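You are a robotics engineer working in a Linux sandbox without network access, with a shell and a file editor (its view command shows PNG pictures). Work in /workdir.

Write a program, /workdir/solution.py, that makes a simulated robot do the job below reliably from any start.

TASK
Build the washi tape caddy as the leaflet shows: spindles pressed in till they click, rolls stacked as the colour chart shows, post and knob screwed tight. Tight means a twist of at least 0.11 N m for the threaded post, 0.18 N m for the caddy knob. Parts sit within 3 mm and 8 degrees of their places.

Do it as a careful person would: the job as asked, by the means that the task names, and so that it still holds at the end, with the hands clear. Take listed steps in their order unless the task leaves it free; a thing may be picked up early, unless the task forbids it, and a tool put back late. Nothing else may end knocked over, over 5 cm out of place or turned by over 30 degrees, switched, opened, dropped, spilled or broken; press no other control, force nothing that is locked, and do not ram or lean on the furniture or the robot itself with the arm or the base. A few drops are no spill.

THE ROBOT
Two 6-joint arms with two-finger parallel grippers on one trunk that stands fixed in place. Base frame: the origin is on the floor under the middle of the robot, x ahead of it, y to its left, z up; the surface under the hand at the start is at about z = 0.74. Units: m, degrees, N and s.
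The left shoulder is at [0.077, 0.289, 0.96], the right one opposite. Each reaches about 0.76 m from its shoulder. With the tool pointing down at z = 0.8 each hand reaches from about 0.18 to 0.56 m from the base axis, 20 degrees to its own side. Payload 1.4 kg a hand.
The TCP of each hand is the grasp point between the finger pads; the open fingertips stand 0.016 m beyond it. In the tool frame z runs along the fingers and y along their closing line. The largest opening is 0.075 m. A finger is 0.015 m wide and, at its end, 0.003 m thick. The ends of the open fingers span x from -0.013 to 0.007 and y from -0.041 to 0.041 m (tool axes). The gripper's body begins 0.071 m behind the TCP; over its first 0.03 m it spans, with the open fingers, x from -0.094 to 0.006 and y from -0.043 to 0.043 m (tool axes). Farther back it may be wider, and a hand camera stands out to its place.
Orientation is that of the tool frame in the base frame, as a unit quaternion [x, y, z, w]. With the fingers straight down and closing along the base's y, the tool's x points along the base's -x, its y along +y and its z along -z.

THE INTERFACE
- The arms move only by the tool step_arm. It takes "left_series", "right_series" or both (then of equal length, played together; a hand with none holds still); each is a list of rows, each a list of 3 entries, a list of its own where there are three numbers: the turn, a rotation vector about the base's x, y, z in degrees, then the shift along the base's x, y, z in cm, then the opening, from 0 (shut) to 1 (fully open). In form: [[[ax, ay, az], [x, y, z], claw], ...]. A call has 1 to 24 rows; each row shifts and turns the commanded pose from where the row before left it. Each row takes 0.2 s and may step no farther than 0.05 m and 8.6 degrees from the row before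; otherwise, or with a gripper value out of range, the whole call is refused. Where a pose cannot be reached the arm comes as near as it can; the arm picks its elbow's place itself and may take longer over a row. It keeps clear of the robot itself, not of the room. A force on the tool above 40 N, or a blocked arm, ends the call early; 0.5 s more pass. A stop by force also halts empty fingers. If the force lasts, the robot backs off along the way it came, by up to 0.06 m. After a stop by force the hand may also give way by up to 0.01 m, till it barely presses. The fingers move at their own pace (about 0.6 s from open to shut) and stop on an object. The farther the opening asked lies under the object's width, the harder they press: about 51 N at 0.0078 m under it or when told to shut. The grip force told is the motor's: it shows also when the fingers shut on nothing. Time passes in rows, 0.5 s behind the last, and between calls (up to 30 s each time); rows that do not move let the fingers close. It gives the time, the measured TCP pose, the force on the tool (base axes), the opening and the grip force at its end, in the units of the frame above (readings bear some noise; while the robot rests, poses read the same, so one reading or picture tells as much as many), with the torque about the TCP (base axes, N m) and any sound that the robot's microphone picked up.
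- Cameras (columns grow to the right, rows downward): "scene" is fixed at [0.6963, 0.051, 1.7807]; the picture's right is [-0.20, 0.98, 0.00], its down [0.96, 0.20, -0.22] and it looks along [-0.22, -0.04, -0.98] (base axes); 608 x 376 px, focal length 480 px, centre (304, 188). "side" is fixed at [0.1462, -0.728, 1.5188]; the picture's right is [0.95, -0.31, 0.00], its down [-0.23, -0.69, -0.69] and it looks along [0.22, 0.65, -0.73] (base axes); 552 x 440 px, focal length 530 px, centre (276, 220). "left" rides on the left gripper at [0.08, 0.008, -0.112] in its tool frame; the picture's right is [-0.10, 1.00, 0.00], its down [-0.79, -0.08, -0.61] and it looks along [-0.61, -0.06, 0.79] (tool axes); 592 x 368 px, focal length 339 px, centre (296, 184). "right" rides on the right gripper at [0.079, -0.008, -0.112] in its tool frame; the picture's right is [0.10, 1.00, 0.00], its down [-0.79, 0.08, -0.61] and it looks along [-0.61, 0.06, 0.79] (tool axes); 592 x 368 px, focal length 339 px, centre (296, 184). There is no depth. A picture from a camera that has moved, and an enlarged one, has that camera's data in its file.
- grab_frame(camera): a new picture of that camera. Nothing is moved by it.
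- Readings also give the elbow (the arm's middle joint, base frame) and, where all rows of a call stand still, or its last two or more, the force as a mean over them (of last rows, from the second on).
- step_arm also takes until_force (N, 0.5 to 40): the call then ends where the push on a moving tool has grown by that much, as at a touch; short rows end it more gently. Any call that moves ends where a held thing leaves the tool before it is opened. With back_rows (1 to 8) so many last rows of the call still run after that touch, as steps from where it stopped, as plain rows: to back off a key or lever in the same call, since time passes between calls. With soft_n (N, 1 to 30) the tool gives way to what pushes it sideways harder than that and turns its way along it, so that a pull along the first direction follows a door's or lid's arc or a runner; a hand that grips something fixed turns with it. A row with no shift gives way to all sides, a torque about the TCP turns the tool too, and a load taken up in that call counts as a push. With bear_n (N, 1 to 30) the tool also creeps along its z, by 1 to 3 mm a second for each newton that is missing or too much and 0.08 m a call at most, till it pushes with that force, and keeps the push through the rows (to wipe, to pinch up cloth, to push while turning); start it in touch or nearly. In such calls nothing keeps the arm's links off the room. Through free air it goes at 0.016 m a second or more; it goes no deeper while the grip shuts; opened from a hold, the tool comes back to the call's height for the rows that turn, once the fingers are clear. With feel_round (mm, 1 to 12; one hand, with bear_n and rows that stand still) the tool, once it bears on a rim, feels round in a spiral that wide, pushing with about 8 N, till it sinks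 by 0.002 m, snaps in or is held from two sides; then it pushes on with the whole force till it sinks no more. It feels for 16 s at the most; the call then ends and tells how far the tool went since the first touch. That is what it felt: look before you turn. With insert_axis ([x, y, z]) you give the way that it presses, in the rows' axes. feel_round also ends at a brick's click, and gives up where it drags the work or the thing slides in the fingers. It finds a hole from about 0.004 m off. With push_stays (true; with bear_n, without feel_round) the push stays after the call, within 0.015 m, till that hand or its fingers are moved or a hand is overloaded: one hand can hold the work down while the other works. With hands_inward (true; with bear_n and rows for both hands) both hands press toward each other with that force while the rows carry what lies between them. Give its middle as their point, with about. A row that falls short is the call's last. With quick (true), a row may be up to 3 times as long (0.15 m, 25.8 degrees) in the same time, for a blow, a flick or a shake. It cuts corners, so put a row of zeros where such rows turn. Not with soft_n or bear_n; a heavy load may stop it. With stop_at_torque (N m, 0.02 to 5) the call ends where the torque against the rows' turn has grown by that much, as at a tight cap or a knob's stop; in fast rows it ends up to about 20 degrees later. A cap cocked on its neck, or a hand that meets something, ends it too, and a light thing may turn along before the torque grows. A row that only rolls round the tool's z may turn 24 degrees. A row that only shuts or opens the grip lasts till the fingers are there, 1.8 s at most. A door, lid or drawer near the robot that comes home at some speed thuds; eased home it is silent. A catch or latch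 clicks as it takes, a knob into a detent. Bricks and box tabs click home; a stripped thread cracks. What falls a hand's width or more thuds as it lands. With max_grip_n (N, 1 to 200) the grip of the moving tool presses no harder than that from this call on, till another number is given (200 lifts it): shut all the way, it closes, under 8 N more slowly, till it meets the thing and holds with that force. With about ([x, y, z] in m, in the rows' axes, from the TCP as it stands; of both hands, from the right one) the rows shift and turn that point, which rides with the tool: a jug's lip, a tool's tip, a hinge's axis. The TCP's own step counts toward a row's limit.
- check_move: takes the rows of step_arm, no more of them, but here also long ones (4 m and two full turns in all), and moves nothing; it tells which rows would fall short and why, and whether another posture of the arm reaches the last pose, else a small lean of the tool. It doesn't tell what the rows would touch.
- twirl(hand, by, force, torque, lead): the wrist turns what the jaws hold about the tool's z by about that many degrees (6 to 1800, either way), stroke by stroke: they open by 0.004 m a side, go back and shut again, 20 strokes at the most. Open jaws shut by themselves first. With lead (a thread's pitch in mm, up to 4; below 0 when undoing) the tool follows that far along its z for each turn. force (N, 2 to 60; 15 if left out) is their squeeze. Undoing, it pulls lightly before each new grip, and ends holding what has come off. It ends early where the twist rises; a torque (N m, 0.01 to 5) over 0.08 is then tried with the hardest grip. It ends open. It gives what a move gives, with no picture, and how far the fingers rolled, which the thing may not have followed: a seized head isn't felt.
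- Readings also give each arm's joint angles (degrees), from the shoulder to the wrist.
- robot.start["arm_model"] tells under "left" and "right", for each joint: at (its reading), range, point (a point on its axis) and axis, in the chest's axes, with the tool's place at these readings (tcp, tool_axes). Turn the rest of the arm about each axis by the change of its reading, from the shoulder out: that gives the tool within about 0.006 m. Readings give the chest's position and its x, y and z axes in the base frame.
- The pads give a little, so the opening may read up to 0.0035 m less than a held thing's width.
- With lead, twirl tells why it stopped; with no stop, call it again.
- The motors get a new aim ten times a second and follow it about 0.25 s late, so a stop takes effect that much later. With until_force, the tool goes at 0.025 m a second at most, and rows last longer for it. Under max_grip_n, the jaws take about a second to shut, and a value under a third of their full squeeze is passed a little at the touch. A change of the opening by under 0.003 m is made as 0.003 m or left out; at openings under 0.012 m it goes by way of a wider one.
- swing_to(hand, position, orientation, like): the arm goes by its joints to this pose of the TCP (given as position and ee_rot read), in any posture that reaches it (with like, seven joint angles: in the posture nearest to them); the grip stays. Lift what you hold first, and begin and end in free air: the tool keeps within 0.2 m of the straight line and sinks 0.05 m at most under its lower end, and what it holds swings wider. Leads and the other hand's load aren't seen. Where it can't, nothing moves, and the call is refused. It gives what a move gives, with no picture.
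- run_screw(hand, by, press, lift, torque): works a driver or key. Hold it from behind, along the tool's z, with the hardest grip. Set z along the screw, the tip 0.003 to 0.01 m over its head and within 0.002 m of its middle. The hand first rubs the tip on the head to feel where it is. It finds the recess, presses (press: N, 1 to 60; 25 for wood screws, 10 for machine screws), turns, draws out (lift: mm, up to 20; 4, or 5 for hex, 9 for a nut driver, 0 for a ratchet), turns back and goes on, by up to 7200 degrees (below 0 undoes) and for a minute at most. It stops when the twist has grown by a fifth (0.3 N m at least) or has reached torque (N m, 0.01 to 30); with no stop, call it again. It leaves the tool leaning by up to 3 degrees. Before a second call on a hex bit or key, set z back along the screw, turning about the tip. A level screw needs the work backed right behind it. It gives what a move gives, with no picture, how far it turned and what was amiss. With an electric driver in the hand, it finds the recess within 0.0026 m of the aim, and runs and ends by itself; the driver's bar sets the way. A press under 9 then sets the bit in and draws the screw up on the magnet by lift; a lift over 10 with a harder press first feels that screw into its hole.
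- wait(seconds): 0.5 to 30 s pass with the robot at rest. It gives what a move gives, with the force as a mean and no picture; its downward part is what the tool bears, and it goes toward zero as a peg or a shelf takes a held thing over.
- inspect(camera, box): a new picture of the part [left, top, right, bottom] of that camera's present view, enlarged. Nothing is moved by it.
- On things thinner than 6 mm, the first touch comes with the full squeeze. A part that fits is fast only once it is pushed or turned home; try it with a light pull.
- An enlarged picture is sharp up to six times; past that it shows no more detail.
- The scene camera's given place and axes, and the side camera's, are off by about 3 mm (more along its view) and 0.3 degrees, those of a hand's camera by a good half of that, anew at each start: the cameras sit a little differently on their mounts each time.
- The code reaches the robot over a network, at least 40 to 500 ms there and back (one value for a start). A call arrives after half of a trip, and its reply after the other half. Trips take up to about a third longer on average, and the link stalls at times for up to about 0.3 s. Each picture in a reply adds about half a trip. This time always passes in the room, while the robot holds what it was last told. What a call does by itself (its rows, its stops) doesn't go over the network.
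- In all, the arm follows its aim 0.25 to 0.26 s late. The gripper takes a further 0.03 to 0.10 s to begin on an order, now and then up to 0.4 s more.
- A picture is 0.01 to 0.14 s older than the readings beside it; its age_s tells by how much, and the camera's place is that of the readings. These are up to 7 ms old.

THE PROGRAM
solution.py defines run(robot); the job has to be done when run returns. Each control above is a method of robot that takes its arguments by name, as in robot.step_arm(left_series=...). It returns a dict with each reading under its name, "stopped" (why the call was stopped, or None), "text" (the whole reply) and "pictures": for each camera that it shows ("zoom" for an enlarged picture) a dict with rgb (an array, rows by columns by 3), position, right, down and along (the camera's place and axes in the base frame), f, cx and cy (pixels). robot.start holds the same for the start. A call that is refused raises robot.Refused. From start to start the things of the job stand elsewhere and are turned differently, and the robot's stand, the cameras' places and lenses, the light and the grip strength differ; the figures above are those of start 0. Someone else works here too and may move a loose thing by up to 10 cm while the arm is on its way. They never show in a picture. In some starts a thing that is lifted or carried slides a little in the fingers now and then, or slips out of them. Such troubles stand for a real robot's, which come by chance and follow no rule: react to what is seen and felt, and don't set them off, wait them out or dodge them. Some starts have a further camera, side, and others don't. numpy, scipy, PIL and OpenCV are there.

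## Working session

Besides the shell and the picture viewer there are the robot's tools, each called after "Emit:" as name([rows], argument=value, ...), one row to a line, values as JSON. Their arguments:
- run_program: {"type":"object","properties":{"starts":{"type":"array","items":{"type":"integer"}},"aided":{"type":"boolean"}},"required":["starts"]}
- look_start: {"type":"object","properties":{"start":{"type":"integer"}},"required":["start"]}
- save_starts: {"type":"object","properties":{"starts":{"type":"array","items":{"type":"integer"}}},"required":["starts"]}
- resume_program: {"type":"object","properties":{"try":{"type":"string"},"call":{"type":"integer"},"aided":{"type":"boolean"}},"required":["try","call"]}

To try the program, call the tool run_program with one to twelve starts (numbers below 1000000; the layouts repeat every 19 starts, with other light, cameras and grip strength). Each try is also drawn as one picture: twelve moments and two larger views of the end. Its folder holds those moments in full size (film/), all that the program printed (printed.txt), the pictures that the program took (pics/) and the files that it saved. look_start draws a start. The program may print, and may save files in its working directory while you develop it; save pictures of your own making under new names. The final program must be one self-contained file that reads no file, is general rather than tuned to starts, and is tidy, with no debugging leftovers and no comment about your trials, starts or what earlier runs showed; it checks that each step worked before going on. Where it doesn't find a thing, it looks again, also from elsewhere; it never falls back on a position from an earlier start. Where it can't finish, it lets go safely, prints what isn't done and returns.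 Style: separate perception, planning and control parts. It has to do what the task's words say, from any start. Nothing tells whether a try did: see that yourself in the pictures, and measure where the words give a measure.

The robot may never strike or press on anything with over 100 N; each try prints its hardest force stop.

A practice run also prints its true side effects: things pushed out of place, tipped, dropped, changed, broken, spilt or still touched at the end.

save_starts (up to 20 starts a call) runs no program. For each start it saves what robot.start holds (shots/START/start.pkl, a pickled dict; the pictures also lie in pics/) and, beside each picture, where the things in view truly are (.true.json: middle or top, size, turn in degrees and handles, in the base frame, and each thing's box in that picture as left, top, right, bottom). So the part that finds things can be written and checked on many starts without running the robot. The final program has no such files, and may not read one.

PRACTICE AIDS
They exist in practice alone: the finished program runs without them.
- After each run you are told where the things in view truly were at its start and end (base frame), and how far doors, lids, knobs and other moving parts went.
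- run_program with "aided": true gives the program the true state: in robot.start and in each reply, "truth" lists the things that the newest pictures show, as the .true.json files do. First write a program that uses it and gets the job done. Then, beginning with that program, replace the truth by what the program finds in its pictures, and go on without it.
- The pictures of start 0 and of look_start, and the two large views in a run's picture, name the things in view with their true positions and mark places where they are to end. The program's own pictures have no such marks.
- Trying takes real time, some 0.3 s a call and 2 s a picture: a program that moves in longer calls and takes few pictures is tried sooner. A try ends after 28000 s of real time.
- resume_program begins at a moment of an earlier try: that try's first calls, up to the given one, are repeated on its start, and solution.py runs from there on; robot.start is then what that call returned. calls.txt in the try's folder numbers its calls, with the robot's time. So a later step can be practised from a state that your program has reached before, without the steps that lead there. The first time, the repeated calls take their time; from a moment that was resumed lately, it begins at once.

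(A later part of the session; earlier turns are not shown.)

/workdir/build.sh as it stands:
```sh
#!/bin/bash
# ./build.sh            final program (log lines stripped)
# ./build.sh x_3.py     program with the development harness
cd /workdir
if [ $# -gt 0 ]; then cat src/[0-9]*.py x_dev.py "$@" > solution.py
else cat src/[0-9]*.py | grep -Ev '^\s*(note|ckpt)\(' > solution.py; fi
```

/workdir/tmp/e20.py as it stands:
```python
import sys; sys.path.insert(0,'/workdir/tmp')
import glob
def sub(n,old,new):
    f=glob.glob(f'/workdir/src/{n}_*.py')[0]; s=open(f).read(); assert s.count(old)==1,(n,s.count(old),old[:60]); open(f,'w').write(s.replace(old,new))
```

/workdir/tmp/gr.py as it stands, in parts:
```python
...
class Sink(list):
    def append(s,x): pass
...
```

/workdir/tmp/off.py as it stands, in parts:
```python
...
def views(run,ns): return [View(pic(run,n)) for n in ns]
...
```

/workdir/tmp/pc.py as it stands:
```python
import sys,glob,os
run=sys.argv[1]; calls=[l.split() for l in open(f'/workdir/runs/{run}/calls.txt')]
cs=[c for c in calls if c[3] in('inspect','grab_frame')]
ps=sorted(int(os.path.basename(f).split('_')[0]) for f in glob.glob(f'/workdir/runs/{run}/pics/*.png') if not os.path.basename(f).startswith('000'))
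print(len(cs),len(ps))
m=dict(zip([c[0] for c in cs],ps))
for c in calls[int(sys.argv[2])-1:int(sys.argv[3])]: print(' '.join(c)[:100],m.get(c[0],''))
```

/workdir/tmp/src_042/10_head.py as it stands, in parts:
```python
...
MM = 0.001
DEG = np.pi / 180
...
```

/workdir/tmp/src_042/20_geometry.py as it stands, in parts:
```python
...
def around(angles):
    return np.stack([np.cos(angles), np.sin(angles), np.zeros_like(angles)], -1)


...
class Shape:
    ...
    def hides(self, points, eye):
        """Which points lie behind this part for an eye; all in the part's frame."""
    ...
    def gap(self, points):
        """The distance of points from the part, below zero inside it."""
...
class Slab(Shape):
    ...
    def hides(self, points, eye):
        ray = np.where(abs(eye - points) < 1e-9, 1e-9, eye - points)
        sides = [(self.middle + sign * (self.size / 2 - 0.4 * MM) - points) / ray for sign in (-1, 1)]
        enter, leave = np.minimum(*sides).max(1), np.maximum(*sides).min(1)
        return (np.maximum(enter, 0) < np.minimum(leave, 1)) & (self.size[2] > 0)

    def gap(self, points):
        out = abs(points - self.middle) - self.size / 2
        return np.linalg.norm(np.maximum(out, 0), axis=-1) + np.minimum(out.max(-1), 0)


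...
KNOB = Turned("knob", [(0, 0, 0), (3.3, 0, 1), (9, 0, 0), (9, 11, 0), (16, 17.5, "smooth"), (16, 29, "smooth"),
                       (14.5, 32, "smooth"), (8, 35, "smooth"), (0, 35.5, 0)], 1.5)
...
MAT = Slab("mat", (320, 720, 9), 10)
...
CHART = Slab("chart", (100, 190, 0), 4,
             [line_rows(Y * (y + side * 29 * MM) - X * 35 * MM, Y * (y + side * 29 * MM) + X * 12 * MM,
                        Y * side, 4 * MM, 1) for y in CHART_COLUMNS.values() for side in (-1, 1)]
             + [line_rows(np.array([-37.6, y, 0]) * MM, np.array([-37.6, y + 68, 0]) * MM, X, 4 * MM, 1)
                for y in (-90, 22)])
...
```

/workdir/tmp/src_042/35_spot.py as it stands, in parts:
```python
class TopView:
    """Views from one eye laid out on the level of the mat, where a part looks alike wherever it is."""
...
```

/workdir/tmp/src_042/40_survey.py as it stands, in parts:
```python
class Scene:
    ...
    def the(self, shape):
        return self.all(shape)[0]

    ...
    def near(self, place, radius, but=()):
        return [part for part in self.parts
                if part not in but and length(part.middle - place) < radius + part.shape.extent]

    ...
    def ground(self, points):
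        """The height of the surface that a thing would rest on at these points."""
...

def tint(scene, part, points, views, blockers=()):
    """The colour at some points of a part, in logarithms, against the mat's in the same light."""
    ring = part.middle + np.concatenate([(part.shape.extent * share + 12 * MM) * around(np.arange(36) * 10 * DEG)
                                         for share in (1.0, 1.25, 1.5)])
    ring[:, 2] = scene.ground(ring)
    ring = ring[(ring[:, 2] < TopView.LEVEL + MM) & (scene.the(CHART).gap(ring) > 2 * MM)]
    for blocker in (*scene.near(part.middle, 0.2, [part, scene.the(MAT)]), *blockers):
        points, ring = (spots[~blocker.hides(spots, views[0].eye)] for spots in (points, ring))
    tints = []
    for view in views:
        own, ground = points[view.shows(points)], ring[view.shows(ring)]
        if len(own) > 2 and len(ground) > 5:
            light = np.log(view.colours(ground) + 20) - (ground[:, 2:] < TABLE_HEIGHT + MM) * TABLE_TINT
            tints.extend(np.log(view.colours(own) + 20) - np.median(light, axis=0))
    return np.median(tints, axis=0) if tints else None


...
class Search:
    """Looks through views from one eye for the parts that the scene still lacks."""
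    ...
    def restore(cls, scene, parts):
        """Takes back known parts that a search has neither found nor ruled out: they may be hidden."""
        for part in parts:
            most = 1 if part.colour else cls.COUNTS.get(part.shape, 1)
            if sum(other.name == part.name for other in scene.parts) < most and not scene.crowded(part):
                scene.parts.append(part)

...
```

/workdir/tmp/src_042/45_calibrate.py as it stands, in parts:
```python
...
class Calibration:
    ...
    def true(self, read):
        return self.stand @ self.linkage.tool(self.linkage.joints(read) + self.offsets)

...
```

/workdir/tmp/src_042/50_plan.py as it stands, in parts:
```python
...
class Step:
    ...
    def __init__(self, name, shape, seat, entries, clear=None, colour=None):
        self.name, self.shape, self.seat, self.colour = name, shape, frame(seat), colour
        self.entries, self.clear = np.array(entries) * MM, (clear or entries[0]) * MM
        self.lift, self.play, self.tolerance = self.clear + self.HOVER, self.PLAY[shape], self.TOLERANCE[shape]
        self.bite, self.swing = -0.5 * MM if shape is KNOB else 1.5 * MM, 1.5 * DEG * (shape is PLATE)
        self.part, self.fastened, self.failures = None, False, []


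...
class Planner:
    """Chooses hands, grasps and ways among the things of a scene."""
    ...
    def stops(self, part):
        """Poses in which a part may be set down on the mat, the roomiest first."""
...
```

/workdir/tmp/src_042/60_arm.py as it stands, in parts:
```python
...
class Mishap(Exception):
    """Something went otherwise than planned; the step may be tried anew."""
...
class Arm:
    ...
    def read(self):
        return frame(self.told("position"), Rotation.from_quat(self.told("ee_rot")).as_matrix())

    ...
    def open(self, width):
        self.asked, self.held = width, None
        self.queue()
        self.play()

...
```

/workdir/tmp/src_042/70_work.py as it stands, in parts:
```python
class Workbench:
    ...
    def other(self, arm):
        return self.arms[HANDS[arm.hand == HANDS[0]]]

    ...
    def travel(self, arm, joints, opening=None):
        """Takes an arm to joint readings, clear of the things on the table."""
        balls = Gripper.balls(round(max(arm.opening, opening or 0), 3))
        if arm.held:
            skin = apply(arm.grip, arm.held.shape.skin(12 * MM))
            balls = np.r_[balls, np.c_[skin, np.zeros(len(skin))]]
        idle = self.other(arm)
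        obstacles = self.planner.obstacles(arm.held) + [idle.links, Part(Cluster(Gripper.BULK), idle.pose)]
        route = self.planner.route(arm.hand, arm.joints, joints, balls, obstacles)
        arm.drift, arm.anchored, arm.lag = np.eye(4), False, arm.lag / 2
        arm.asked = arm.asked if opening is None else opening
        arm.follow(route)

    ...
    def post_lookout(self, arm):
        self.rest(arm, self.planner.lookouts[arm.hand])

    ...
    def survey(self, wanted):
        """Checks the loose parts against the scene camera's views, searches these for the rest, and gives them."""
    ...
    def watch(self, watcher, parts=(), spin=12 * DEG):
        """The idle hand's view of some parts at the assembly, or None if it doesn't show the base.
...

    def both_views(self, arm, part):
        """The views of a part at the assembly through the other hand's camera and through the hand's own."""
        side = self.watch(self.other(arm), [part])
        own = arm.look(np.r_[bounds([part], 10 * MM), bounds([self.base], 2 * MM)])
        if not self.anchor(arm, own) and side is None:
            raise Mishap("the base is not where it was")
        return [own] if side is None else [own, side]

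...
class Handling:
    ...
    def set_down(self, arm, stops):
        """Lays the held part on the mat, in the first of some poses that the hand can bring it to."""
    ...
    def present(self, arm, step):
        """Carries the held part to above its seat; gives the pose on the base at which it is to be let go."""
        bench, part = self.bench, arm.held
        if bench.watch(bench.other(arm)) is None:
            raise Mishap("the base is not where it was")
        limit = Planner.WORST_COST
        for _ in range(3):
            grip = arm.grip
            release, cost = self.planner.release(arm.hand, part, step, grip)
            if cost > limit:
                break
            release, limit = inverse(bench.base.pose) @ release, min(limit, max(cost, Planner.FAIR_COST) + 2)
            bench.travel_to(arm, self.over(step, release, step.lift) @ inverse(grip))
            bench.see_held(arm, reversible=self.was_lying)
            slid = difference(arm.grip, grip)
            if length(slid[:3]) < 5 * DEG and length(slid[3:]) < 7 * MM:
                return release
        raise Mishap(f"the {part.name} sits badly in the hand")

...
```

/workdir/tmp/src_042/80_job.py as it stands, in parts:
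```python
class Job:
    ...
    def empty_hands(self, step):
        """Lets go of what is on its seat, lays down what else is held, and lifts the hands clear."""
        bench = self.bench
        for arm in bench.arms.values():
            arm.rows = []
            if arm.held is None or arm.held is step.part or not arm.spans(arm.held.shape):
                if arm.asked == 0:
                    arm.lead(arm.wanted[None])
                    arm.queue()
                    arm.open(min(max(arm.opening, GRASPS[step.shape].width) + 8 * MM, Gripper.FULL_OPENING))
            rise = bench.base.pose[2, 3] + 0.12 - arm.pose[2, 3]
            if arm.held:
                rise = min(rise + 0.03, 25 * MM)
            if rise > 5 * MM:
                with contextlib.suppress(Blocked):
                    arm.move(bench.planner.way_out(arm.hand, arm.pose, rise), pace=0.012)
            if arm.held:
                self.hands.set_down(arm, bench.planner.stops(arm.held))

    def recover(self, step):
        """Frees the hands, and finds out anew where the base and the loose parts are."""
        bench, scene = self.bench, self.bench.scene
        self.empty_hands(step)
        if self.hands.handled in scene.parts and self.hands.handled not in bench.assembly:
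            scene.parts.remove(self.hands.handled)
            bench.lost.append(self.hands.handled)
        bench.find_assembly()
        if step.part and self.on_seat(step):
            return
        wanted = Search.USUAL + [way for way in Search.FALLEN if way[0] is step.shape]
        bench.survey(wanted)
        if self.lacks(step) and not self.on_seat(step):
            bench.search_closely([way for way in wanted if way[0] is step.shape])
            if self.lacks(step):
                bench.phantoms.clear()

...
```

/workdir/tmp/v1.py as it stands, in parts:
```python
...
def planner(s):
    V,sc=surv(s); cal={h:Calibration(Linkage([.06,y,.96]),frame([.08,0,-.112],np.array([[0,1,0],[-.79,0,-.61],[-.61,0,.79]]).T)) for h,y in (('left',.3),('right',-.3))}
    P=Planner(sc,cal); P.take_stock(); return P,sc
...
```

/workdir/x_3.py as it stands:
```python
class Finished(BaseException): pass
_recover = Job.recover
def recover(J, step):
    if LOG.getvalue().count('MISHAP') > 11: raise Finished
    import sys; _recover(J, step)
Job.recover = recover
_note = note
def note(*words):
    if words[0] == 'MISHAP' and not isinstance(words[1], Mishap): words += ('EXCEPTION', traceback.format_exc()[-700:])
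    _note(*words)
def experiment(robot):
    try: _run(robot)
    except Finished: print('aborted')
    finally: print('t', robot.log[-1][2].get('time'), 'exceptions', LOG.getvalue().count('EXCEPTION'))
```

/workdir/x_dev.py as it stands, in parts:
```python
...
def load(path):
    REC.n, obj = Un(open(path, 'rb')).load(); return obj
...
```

View /workdir/tmp/o.png

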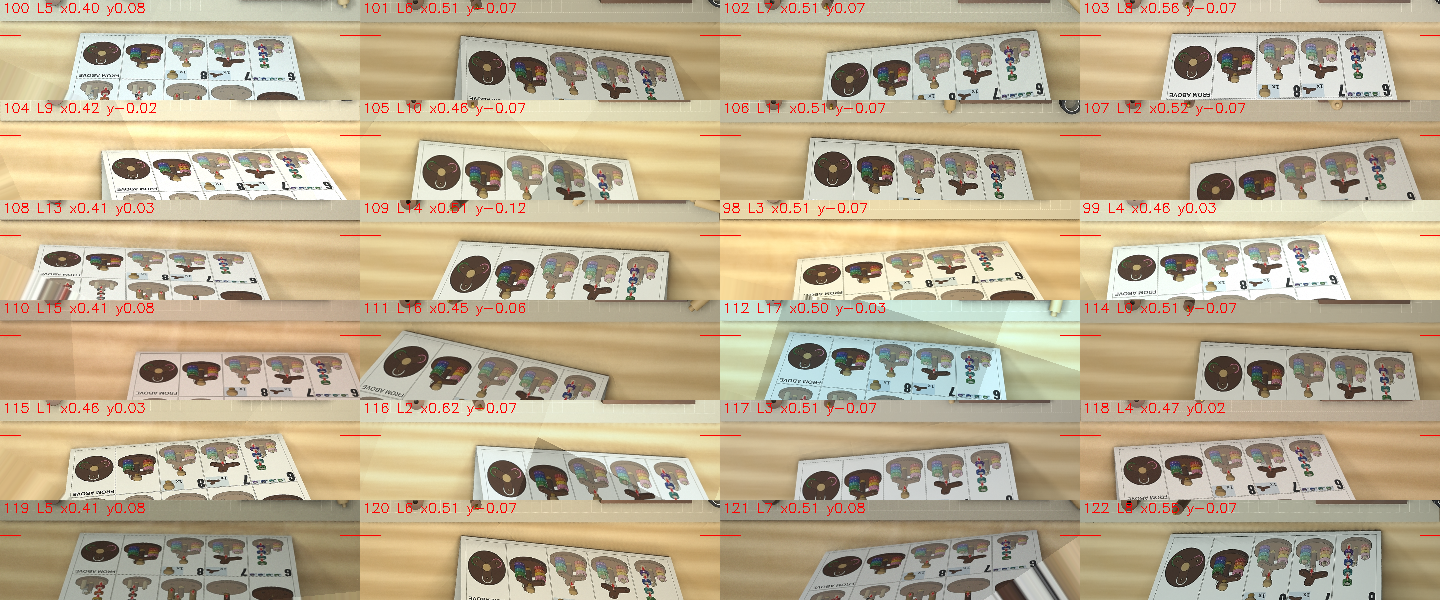

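```bash
cd /workdir/tmp; cat > e30.py <<'E'
from e20 import sub
sub('50', 'self.bite, self.swing = -0.5 * MM if shape is KNOB else 1.5 * MM,', 'self.bite, self.swing = 0.3 * MM if shape is KNOB else 1.5 * MM,')
sub('40', '''def tint(scene, part, points, views, blockers=()):
    """The colour at some points of a part, in logarithms, against the mat's in the same light."""
    ring = part.middle + np.concatenate([(part.shape.extent * share + 12 * MM) * around(np.arange(36) * 10 * DEG)
                                         for share in (1.0, 1.25, 1.5)])
    ring[:, 2] = scene.ground(ring)
    ring = ring[(ring[:, 2] < TopView.LEVEL + MM) & (scene.the(CHART).gap(ring) > 2 * MM)]
    for blocker in (*scene.near(part.middle, 0.2, [part, scene.the(MAT)]), *blockers):
        points, ring = (spots[~blocker.hides(spots, views[0].eye)] for spots in (points, ring))
    tints = []
''', '''def tint(scene, part, points, views, blockers=()):
    """The colour at some points of a part, in logarithms, against that of the nearest bare mat."""
    for margin in (12 * MM, 50 * MM):
        ring = part.middle + np.concatenate([(part.shape.extent * share + margin) * around(np.arange(36) * 10 * DEG)
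                                             for share in (1.0, 1.25, 1.5)])
        ring[:, 2] = scene.ground(ring)
        ring = ring[(ring[:, 2] < TopView.LEVEL + MM) & (scene.the(CHART).gap(ring) > 2 * MM)]
        for blocker in (*scene.near(part.middle, 0.2, [part, scene.the(MAT)]), *blockers):
            points, ring = (spots[~blocker.hides(spots, views[0].eye)] for spots in (points, ring))
        if len(ring) > 15:
            break
    tints = []
''')
sub('70', '''        bench, part = self.bench, arm.held
        if bench.watch(bench.other(arm)) is None:
            raise Mishap("the base is not where it was")
        limit = Planner.WORST_COST
''', '''        bench, part, limit = self.bench, arm.held, Planner.WORST_COST
        bench.check_base(arm)
''')
sub('70', '''    def both_views(self, arm, part):
''', '''    def check_base(self, arm):
        """Has the other hand look whether the base is still there; the arm steps back if it may be in the way."""
        if self.watch(self.other(arm)) is None:
            self.post_lookout(arm)
            if self.watch(self.other(arm)) is None:
                raise Mishap("the base is not where it was")

    def both_views(self, arm, part):
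''')
sub('80', '''        """Lets go of what is on its seat, lays down what else is held, and lifts the hands clear."""
        bench = self.bench
''', '''        """Lets go of what is on its seat and lifts the hands clear; what else is held it lays down, and gives."""
        bench, laid = self.bench, []
''')
sub('80', '''            if arm.held:
                self.hands.set_down(arm, bench.planner.stops(arm.held))
''', '''            if arm.held:
                laid.append(arm.held)
                self.hands.set_down(arm, bench.planner.stops(arm.held))
        return laid
''')
sub('80', '''        self.empty_hands(step)
        if self.hands.handled in''', '''        laid = self.empty_hands(step)
        if self.hands.handled in''')
sub('80', '''        bench.survey(wanted)
        if self.lacks''', '''        bench.survey(wanted)
        Search.restore(scene, laid)
        if self.lacks''')
E
python e30.py; python g1.py | tail -9; cd ..; grep -n "class Fit" -A40 src/30_fit.py | head -70
```

```text
0.6 [ 0.35 -0.22  0.76] 1 0.13 [-0.12 -0.14 -0.31]
0.52 [ 0.37 -0.01  0.76] 1 0.73 [-0.14 -0.07  0.07]
0.5 [ 0.37 -0.01  0.76] 1 0.73 [-0.14 -0.07  0.07]
0.38 [ 0.38 -0.11  0.76] 0 0 [-0.27 -0.37  0.16]
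0.37 [ 0.37 -0.11  0.76] 0 0 [-0.23 -0.26  0.12]
0.35 [0.32 0.16 0.76] 0 0 [-0.4  -0.08 -0.3 ]
0.34 [0.46 0.14 0.76] 0 0 [ 0.05 -0.62 -0.53]
0.34 [ 0.38 -0.11  0.76] 0 0 [-0.27 -0.48  0.03]
[('grey roll', array([ 0.37, -0.01,  0.76]), array([-0., -0.,  1.]))]
148:class Fit:
149-    """The motion that lays some parts onto their edges in the views, and how well it does."""
150-
151-    SEEN, CLEAR = 0.4, 0.62
152-
153-    def __init__(self, motion, pivot, covariance, supports):
154-        """supports: for each view, how well each of its edge points meets an edge."""
155-        self.motion, self.pivot, self.covariance = motion, pivot, covariance
156-        self.seen = sum(map(len, supports))
157-        self.support = sum(map(np.sum, supports)) / max(self.seen, 1)
158-        self.disputed = any(len(points) > 60 and points.mean() < 0.25 for points in supports)
159-
160-    @property
161-    def merit(self):
162-        """For choosing between fits: how far the support is from being chance."""
163-        return (self.support - EdgeMap.CHANCE) * np.sqrt(self.seen)
164-
165-
166-def best_of(*fits):
167-    return max(fits, key=lambda fit: fit.merit)
168-
169-
170-def likelier(near, wide, parts):
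171-    """The fit of some parts near where they should be, unless the one from a wide search is much better."""
172-    marks = bounds(parts, 0.0)
173-    apart = np.linalg.norm(apply(wide.motion, marks) - apply(near.motion, marks), axis=1).max()
174-    wide.seen = min(wide.seen, near.seen)
175-    return wide if wide.merit > near.merit * np.interp(apart, (3 * MM, 9 * MM), (1, 1.35)) else near
176-
177-
178-def spread(turns, shifts, axes=None):
179-    """A covariance of turns (degrees) and shifts (MM), about and along the columns of axes."""
180-    sigma = np.r_[np.broadcast_to(turns, 3) * DEG, np.broadcast_to(shifts, 3) * MM]
181-    axes = np.kron(np.eye(2), np.eye(3) if axes is None else axes)
182-    return axes @ np.diag(sigma ** 2) @ axes.T
183-
184-
185-def fit_edges(parts, views, pivot, doubt, reach, blockers=(), start=None):
186-    """Moves the parts together till their edges lie on those of the pictures.
187-
188-    doubt is the covariance of that motion beforehand, reach how far off an edge may be.
```

```bash
cd /workdir; cat > tmp/ends.py <<'E'
import cv2,numpy as np,sys,glob
ims=[]
for r in sorted(glob.glob(f'/workdir/runs/{sys.argv[1]}_*'),key=lambda r:int(r.split('start')[1])):
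    fs=sorted(glob.glob(r+'/pics/*.png'),key=lambda f:int(f.split('/')[-1].split('_')[0]))
    im=cv2.resize(cv2.imread(fs[-2]),(390,243),interpolation=cv2.INTER_AREA)[::-1,::-1].copy(); cv2.putText(im,r.split('start')[1],(4,20),0,.7,(0,0,255),2); ims.append(im)
while len(ims)%4: ims.append(ims[0]*0)
cv2.imwrite('/workdir/tmp/o.png',np.vstack([np.hstack(ims[k:k+4]) for k in range(0,len(ims),4)]))
E
python tmp/ends.py 042; python tmp/pc.py 042_start116 50 215 | awk '{printf "%s:%s:%s%s ", $1,$2,substr($4,1,1),$5}' | cut -c1-3500
```

```text
292:292: 50:93.7:s 51:93.8:g62 52:99.2:s 53:99.3:g65 54:102.7:s 55:102.7:g67 56:107.0:s 57:107.0:g70 58:113.0:s 59:116.6:s 60:122.2:s 61:123.4:s 62:128.8:s 63:130.2:s 64:130.3:i80 65:132.0:s 66:133.0:s 67:134.4:s 68:135.8:s 69:135.9:i86 70:138.0:s 71:138.1:i88 72:138.4:g89 73:140.3:s 74:140.4:i91 75:140.8:g92 76:143.5:s 77:143.6:i95 78:143.9:g96 79:148.2:s 80:148.3:i98 81:148.6:g99 82:151.6:s 83:154.9:s 84:156.7:s 85:156.8:i104 86:161.1:s 87:163.3:s 88:168.5:s 89:170.4:s 90:170.4:i111 91:174.7:s 92:177.1:s 93:181.1:s 94:182.9:s 95:183.0:i117 96:187.2:s 97:189.4:s 98:193.1:s 99:194.8:s 100:194.9:i123 101:199.0:s 102:201.2:s 103:206.4:s 104:208.3:s 105:208.4:i129 106:212.8:s 107:215.0:s 108:219.3:s 109:221.2:s 110:221.2:i135 111:225.3:s 112:227.7:s 113:232.5:s 114:234.3:s 115:234.4:i141 116:238.6:s 117:240.8:s 118:245.6:s 119:247.4:s 120:247.4:i147 121:251.6:s 122:253.8:s 123:258.6:s 124:260.4:s 125:260.4:i153 126:264.7:s 127:267.1:s 128:271.9:s 129:273.6:s 130:273.8:i159 131:278.0:s 132:280.4:s 133:285.6:s 134:287.4:s 135:287.5:i164 136:291.6:s 137:293.8:s 138:297.8:s 139:299.6:s 140:299.6:i170 141:303.7:s 142:306.1:s 143:310.5:s 144:312.4:s 145:312.5:i176 146:316.7:s 147:318.9:s 148:323.3:s 149:325.1:s 150:325.2:i181 151:329.4:s 152:331.8:s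 153:335.9:s 154:337.2:s 155:337.3:i187 156:340.6:s 157:343.0:s 158:344.1:s 159:345.5:s 160:346.9:s 161:347.0:i194 162:347.4:g195 163:349.6:s 164:355.1:s 165:356.6:s 166:362.1:s 167:363.3:s 168:363.5:i201 169:369.2:s 170:370.4:s 171:375.8:s 172:375.8:i206 173:376.0:i207 174:397.4:s 175:397.5:i210 176:403.9:s 177:404.0:i212 178:405.8:s 179:406.8:s 180:408.2:s 181:409.6:s 182:415.1:s 183:416.3:s 184:417.7:s 185:418.9:s 186:420.3:s 187:426.1:s 188:427.7:s 189:427.8:g225 190:429.8:s 191:431.4:s 192:432.7:s 193:432.8:i229 194:438.5:s 195:439.5:s 196:439.6:i232 197:440.0:g233 198:442.7:s 199:442.8:i236 200:443.1:g237 201:444.8:s 202:444.9:i239 203:445.3:g240 204:448.0:s 205:448.1:i242 206:448.4:g243 207:451.2:s 208:451.2:i245 209:451.6:g246 210:456.1:s 211:456.1:i248 212:456.5:g249 213:459.6:s 214:459.7:i251 215:460.0:g252 
```

View /workdir/tmp/o.png

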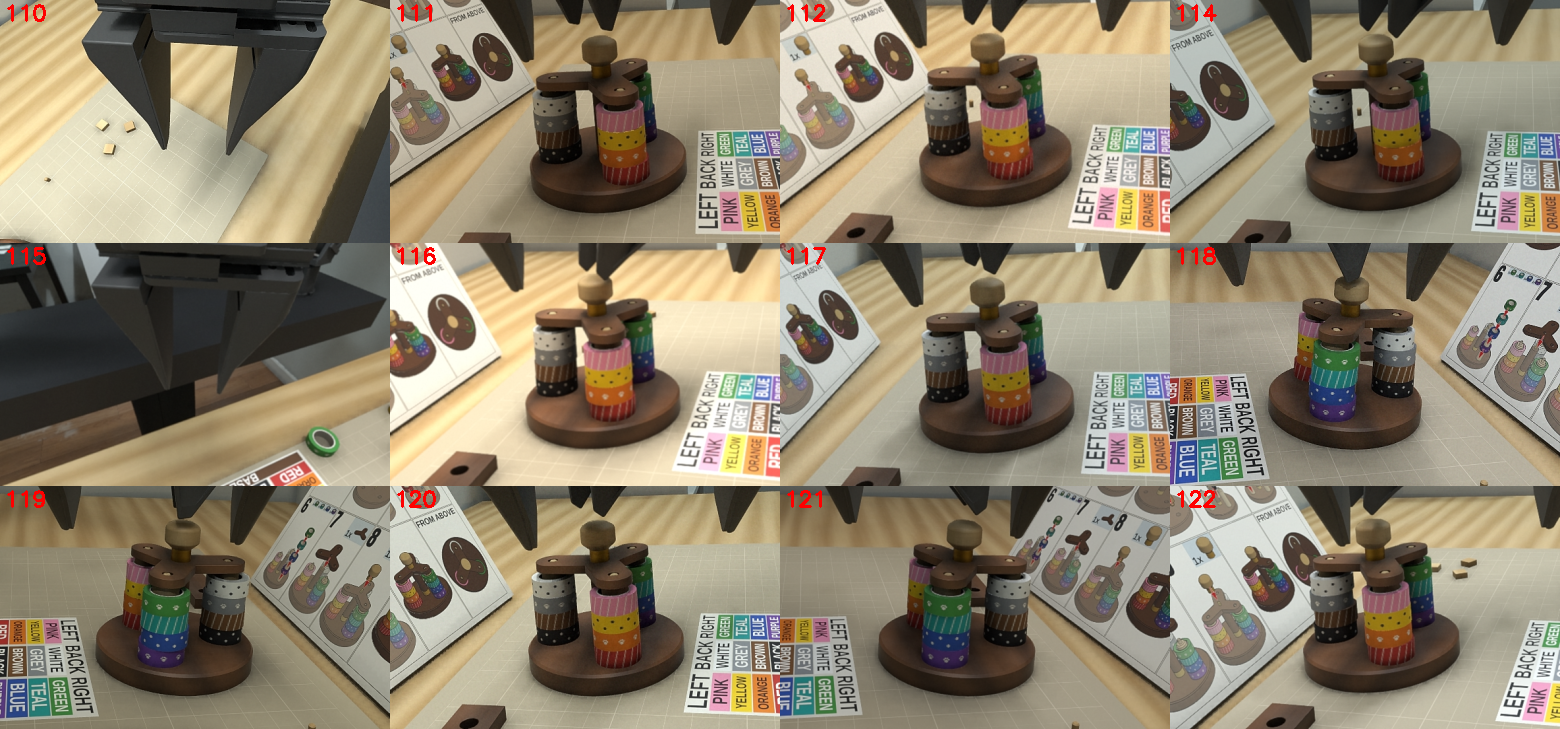

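```bash
cd /workdir; grep -l -i "twist" -r runs/*/printed.txt shots/*/pics/*.true.json 2>/dev/null | head; ls shots | head -3; python - <<'E'
import json,glob
f=sorted(glob.glob('/workdir/shots/*/pics/*scene*.true.json')+glob.glob('/workdir/shots/*/*scene*.true.json'))[0]
d=json.load(open(f)); print(f); print(json.dumps(d)[:100]); 
for t in (d if isinstance(d,list) else d.get('things',d)):
    if 'post' in json.dumps(t) or 'knob' in json.dumps(t): print(t)
E
```

```text
0
1
10
/workdir/shots/0/pics/000_scene.true.json
{"time_s": 0.0, "things": [{"name": "black washi roll", "centre": [0.438, 0.281, 0.756], "size": [0.
{'name': 'threaded post', 'centre': [0.61, -0.205, 0.79], 'size': [0.02, 0.02, 0.082], 'yaw': 90.0, 'tilt': 0, 'foot_top_z': [0.749, 0.831], 'box': [183, 220, 199, 234]}
```

```bash
cd /workdir; python - <<'E'
import glob,re
for f in sorted(glob.glob('runs/032*/notes.txt')+glob.glob('runs/029*/notes.txt')):
    L=open(f).read().split('\n')
    k=[i for i,l in enumerate(L) if 'CKPT 1 ' in l]
    if not k: continue
    T=[l for l in L[:k[0]] if ' turned ' in l]
    print(f.split('/')[1],len(T),' | '.join(' '.join(l.split()[2:6])+' '+l[l.rindex('['):] for l in T[-3:]))
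E
```

```text
029_start74 16 103.9 of 108 False [0.32, 0.12, 0.08] | 57.45 of 104 False [0.03, 0.07, -0.11] | 1.74 of 52 True [0.02, 0.06, -0.02]
029_start76 16 99.7 of 104 False [0.18, -0.15, 0.09] | 26.63 of 104 False [0.05, 0.02, 0.09] | -0.04523 of 48 True [0.11, 0.04, 0.04]
029_start77 16 98.69 of 104 False [0.0, -0.02, 0.11] | 26.97 of 104 False [-0.08, 0.03, -0.04] | 1.64 of 48 True [0.18, -0.06, -0.14]
029_start78 16 102.7 of 108 False [0.04, 0.04, 0.06] | 59.21 of 108 False [0.04, 0.15, -0.07] | 0.1864 of 48 True [0.02, 0.02, -0.02]
029_start79 16 103.6 of 108 False [0.05, -0.03, 0.09] | 38.11 of 108 False [0.02, 0.0, -0.07] | 0.8361 of 52 True [-0.09, 0.03, -0.04]
029_start80 16 99.01 of 104 False [0.07, 0.11, 0.13] | 40 of 104 False [0.03, 0.1, 0.03] | 0.2789 of 48 True [0.1, -0.08, -0.07]
029_start81 16 99.19 of 104 False [-0.24, -0.15, 0.14] | 24.37 of 104 False [0.06, 0.11, 0.04] | 0.8981 of 52 True [0.02, 0.03, 0.0]
029_start82 16 103.4 of 108 False [-0.1, -0.19, 0.04] | 82.91 of 108 False [-0.05, 0.1, -0.12] | 0.3032 of 52 True [-0.1, 0.07, 0.03]
029_start83 16 103.2 of 108 False [0.13, -0.04, 0.14] | 48.54 of 104 False [0.04, -0.04, 0.0] | 0.6598 of 48 True [0.08, 0.02, -0.06]
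029_start84 16 102.5 of 108 False [-0.16, -0.15, 0.04] | 46.36 of 108 False [0.03, 0.13, -0.05] | -0.2917 of 48 True [0.12, 0.03, 0.09]
029_start85 16 99.16 of 104 False [0.22, -0.1, 0.15] | 14.14 of 104 False [-0.04, 0.07, -0.08] | 0.5764 of 52 True [0.13, 0.04, 0.01]
032_start113 17 28.92 of 104 False [-0.04, -0.04, -0.09] | 17.49 of 48 True [0.07, -0.05, 0.0] | 12.79 of 48 True [0.03, -0.13, -0.1]
032_start86 15 103.3 of 108 False [-0.16, -0.17, 0.06] | 97.63 of 108 False [0.06, 0.13, -0.08] | 1.746 of 52 True [0.09, -0.03, -0.11]
032_start87 16 103.2 of 108 False [-0.03, 0.04, 0.05] | 39.7 of 108 False [-0.04, 0.02, -0.06] | 1.162 of 48 True [0.05, 0.07, -0.03]
032_start88 16 103 of 108 False [0.04, 0.01, 0.12] | 15.93 of 108 False [0.01, -0.02, -0.06] | -0.1898 of 48 True [0.07, 0.02, -0.02]
032_start89 16 99.51 of 104 False [-0.32, 0.2, 0.07] | 31.05 of 104 False [0.03, -0.03, -0.06] | 0.131 of 48 True [0.05, 0.06, 0.01]
032_start90 16 102.8 of 108 False [-0.06, -0.07, 0.21] | 12.72 of 108 False [0.06, 0.03, 0.0] | 1.465 of 48 True [0.05, 0.07, 0.01]
032_start91 16 103.8 of 108 False [-0.01, -0.04, 0.11] | 30.55 of 104 False [0.04, -0.01, 0.0] | 1.875 of 52 True [0.07, 0.04, -0.03]
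032_start92 16 99.16 of 104 False [0.04, 0.02, 0.13] | 15.67 of 104 False [-0.08, -0.04, -0.02] | 0.649 of 48 True [0.1, -0.07, -0.05]
032_start93 16 99.06 of 104 False [0.2, 0.01, 0.09] | 30.89 of 104 False [-0.02, 0.0, -0.03] | 2.733 of 52 True [0.12, 0.03, -0.01]
032_start95 16 102.8 of 108 False [0.2, 0.06, 0.16] | 16.46 of 108 False [0.1, 0.0, 0.01] | 1.479 of 52 True [0.12, -0.02, 0.01]
032_start96 16 98.51 of 104 False [-0.14, 0.07, 0.11] | 62.49 of 104 False [-0.05, 0.16, -0.08] | 4.316 of 48 True [0.0, 0.12, 0.03]
032_start97 16 102.7 of 108 False [0.13, -0.09, 0.14] | 63.15 of 108 False [0.08, 0.07, -0.03] | 0.199 of 52 True [0.12, 0.04, 0.07]
```

```bash
cd /workdir; sed -n 1,12p mock.py | cut -c1-200; (time timeout 560 python mock.py x_3.py 0) 2>&1 | tail -12 | cut -c1-200; ./build.sh; python tmp/lint.py; diff tmp/final_042.py solution.py
```

```text
"""kinematic mock: perception is stubbed, catches exceptions and planning failures"""
from replay import *
import time,traceback
from scipy.spatial.transform import Rotation as Ro
def mock(i,extra,verbose=False):
    G=program(*extra); frame,MM=G['frame'],.001
    st=pickle.load(open(f'/workdir/shots/{i}/start.pkl','rb')); M=pickle.load(open('/workdir/tmp/maps.pkl','rb'))[i]
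    class Ref(Exception): pass
    class R:
        replay=True; Refused=Ref; start=st
        def __init__(s):
            s.p={h:frame(st[h+'_position'],Ro.from_quat(st[h+'_ee_rot']).as_matrix()) for h in G['HANDS']}; s.w=dict(left=.075,right=.075); s.t=0; s.pics=0; s.n=0; s.turned=0; s.calls=0
[405] pick green roll right 1.834 sup=0.90/100 d=[0. 0. 0. 0. 0. 0.] sd=[0.5  0.5  0.5  2.92 2.92 2.
[409] place 0.9576 lean 7.019e-15
[421] STEP plate 656
[423] pick plate right 1.222 sup=0.90/100 d=[0. 0. 0. 0. 0. 0.] sd=[0.5  0.5  5.02 2.92 2.92 2.52]
[427] place 0.7228 lean 35
[444] STEP knob 678
[446] pick knob right 0.5483 sup=0.90/100 d=[0. 0. 0. 0. 0. 0.] sd=[0.5  0.5  0.5  2.92 2.92 2.52]
[450] place 0.1227 lean 35

real	0m29.343s
user	0m28.119s
sys	0m1.208s
unused top ['run']
unused local skin 286 {'spacing'}
unused local edges 505 {'eye'}
undefined __init__ 1239 {'WORKSPACE'}
undefined lead 2082 {'TURN_PACE', 'PACE'}
undefined follow 2119 {'PACE'}
undefined move 2132 {'PACE'}
unused local press_home 2589 {'release'}
unused local screw_home 2609 {'release'}
lines 2834 long 0 max 120
1152,1158c1152,1161
<     """The colour at some points of a part, in logarithms, against the mat's in the same light."""
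<     ring = part.middle + np.concatenate([(part.shape.extent * share + 12 * MM) * around(np.arange(36) * 10 * DEG)
<                                          for share in (1.0, 1.25, 1.5)])
<     ring[:, 2] = scene.ground(ring)
<     ring = ring[(ring[:, 2] < TopView.LEVEL + MM) & (scene.the(CHART).gap(ring) > 2 * MM)]
<     for blocker in (*scene.near(part.middle, 0.2, [part, scene.the(MAT)]), *blockers):
<         points, ring = (spots[~blocker.hides(spots, views[0].eye)] for spots in (points, ring))
---
>     """The colour at some points of a part, in logarithms, against that of the nearest bare mat."""
>     for margin in (12 * MM, 50 * MM):
>         ring = part.middle + np.concatenate([(part.shape.extent * share + margin) * around(np.arange(36) * 10 * DEG)
>                                              for share in (1.0, 1.25, 1.5)])
>         ring[:, 2] = scene.ground(ring)
>         ring = ring[(ring[:, 2] < TopView.LEVEL + MM) & (scene.the(CHART).gap(ring) > 2 * MM)]
>         for blocker in (*scene.near(part.middle, 0.2, [part, scene.the(MAT)]), *blockers):
>             points, ring = (spots[~blocker.hides(spots, views[0].eye)] for spots in (points, ring))
>         if len(ring) > 15:
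>             break
1477c1480
<         self.bite, self.swing = -0.5 * MM if shape is KNOB else 1.5 * MM, 1.5 * DEG * (shape is PLATE)
---
>         self.bite, self.swing = 0.3 * MM if shape is KNOB else 1.5 * MM, 1.5 * DEG * (shape is PLATE)
2341a2345,2351
>     def check_base(self, arm):
>         """Has the other hand look whether the base is still there; the arm steps back if it may be in the way."""
>         if self.watch(self.other(arm)) is None:
>             self.post_lookout(arm)
>             if self.watch(self.other(arm)) is None:
>                 raise Mishap("the base is not where it was")
> 
2497,2500c2507,2508
<         bench, part = self.bench, arm.held
<         if bench.watch(bench.other(arm)) is None:
<             raise Mishap("the base is not where it was")
<         limit = Planner.WORST_COST
---
>         bench, part, limit = self.bench, arm.held, Planner.WORST_COST
>         bench.check_base(arm)
2754,2755c2762,2763
<         """Lets go of what is on its seat, lays down what else is held, and lifts the hands clear."""
<         bench = self.bench
---
>         """Lets go of what is on its seat and lifts the hands clear; what else is held it lays down, and gives."""
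>         bench, laid = self.bench, []
2769a2778
>                 laid.append(arm.held)
2770a2780
>         return laid
2775c2785
<         self.empty_hands(step)
---
>         laid = self.empty_hands(step)
2783a2794
>         Search.restore(scene, laid)
```

```bash
cd /workdir; cp solution.py tmp/final_043.py; cp -r src tmp/src_043
```

```text
(no output)
```

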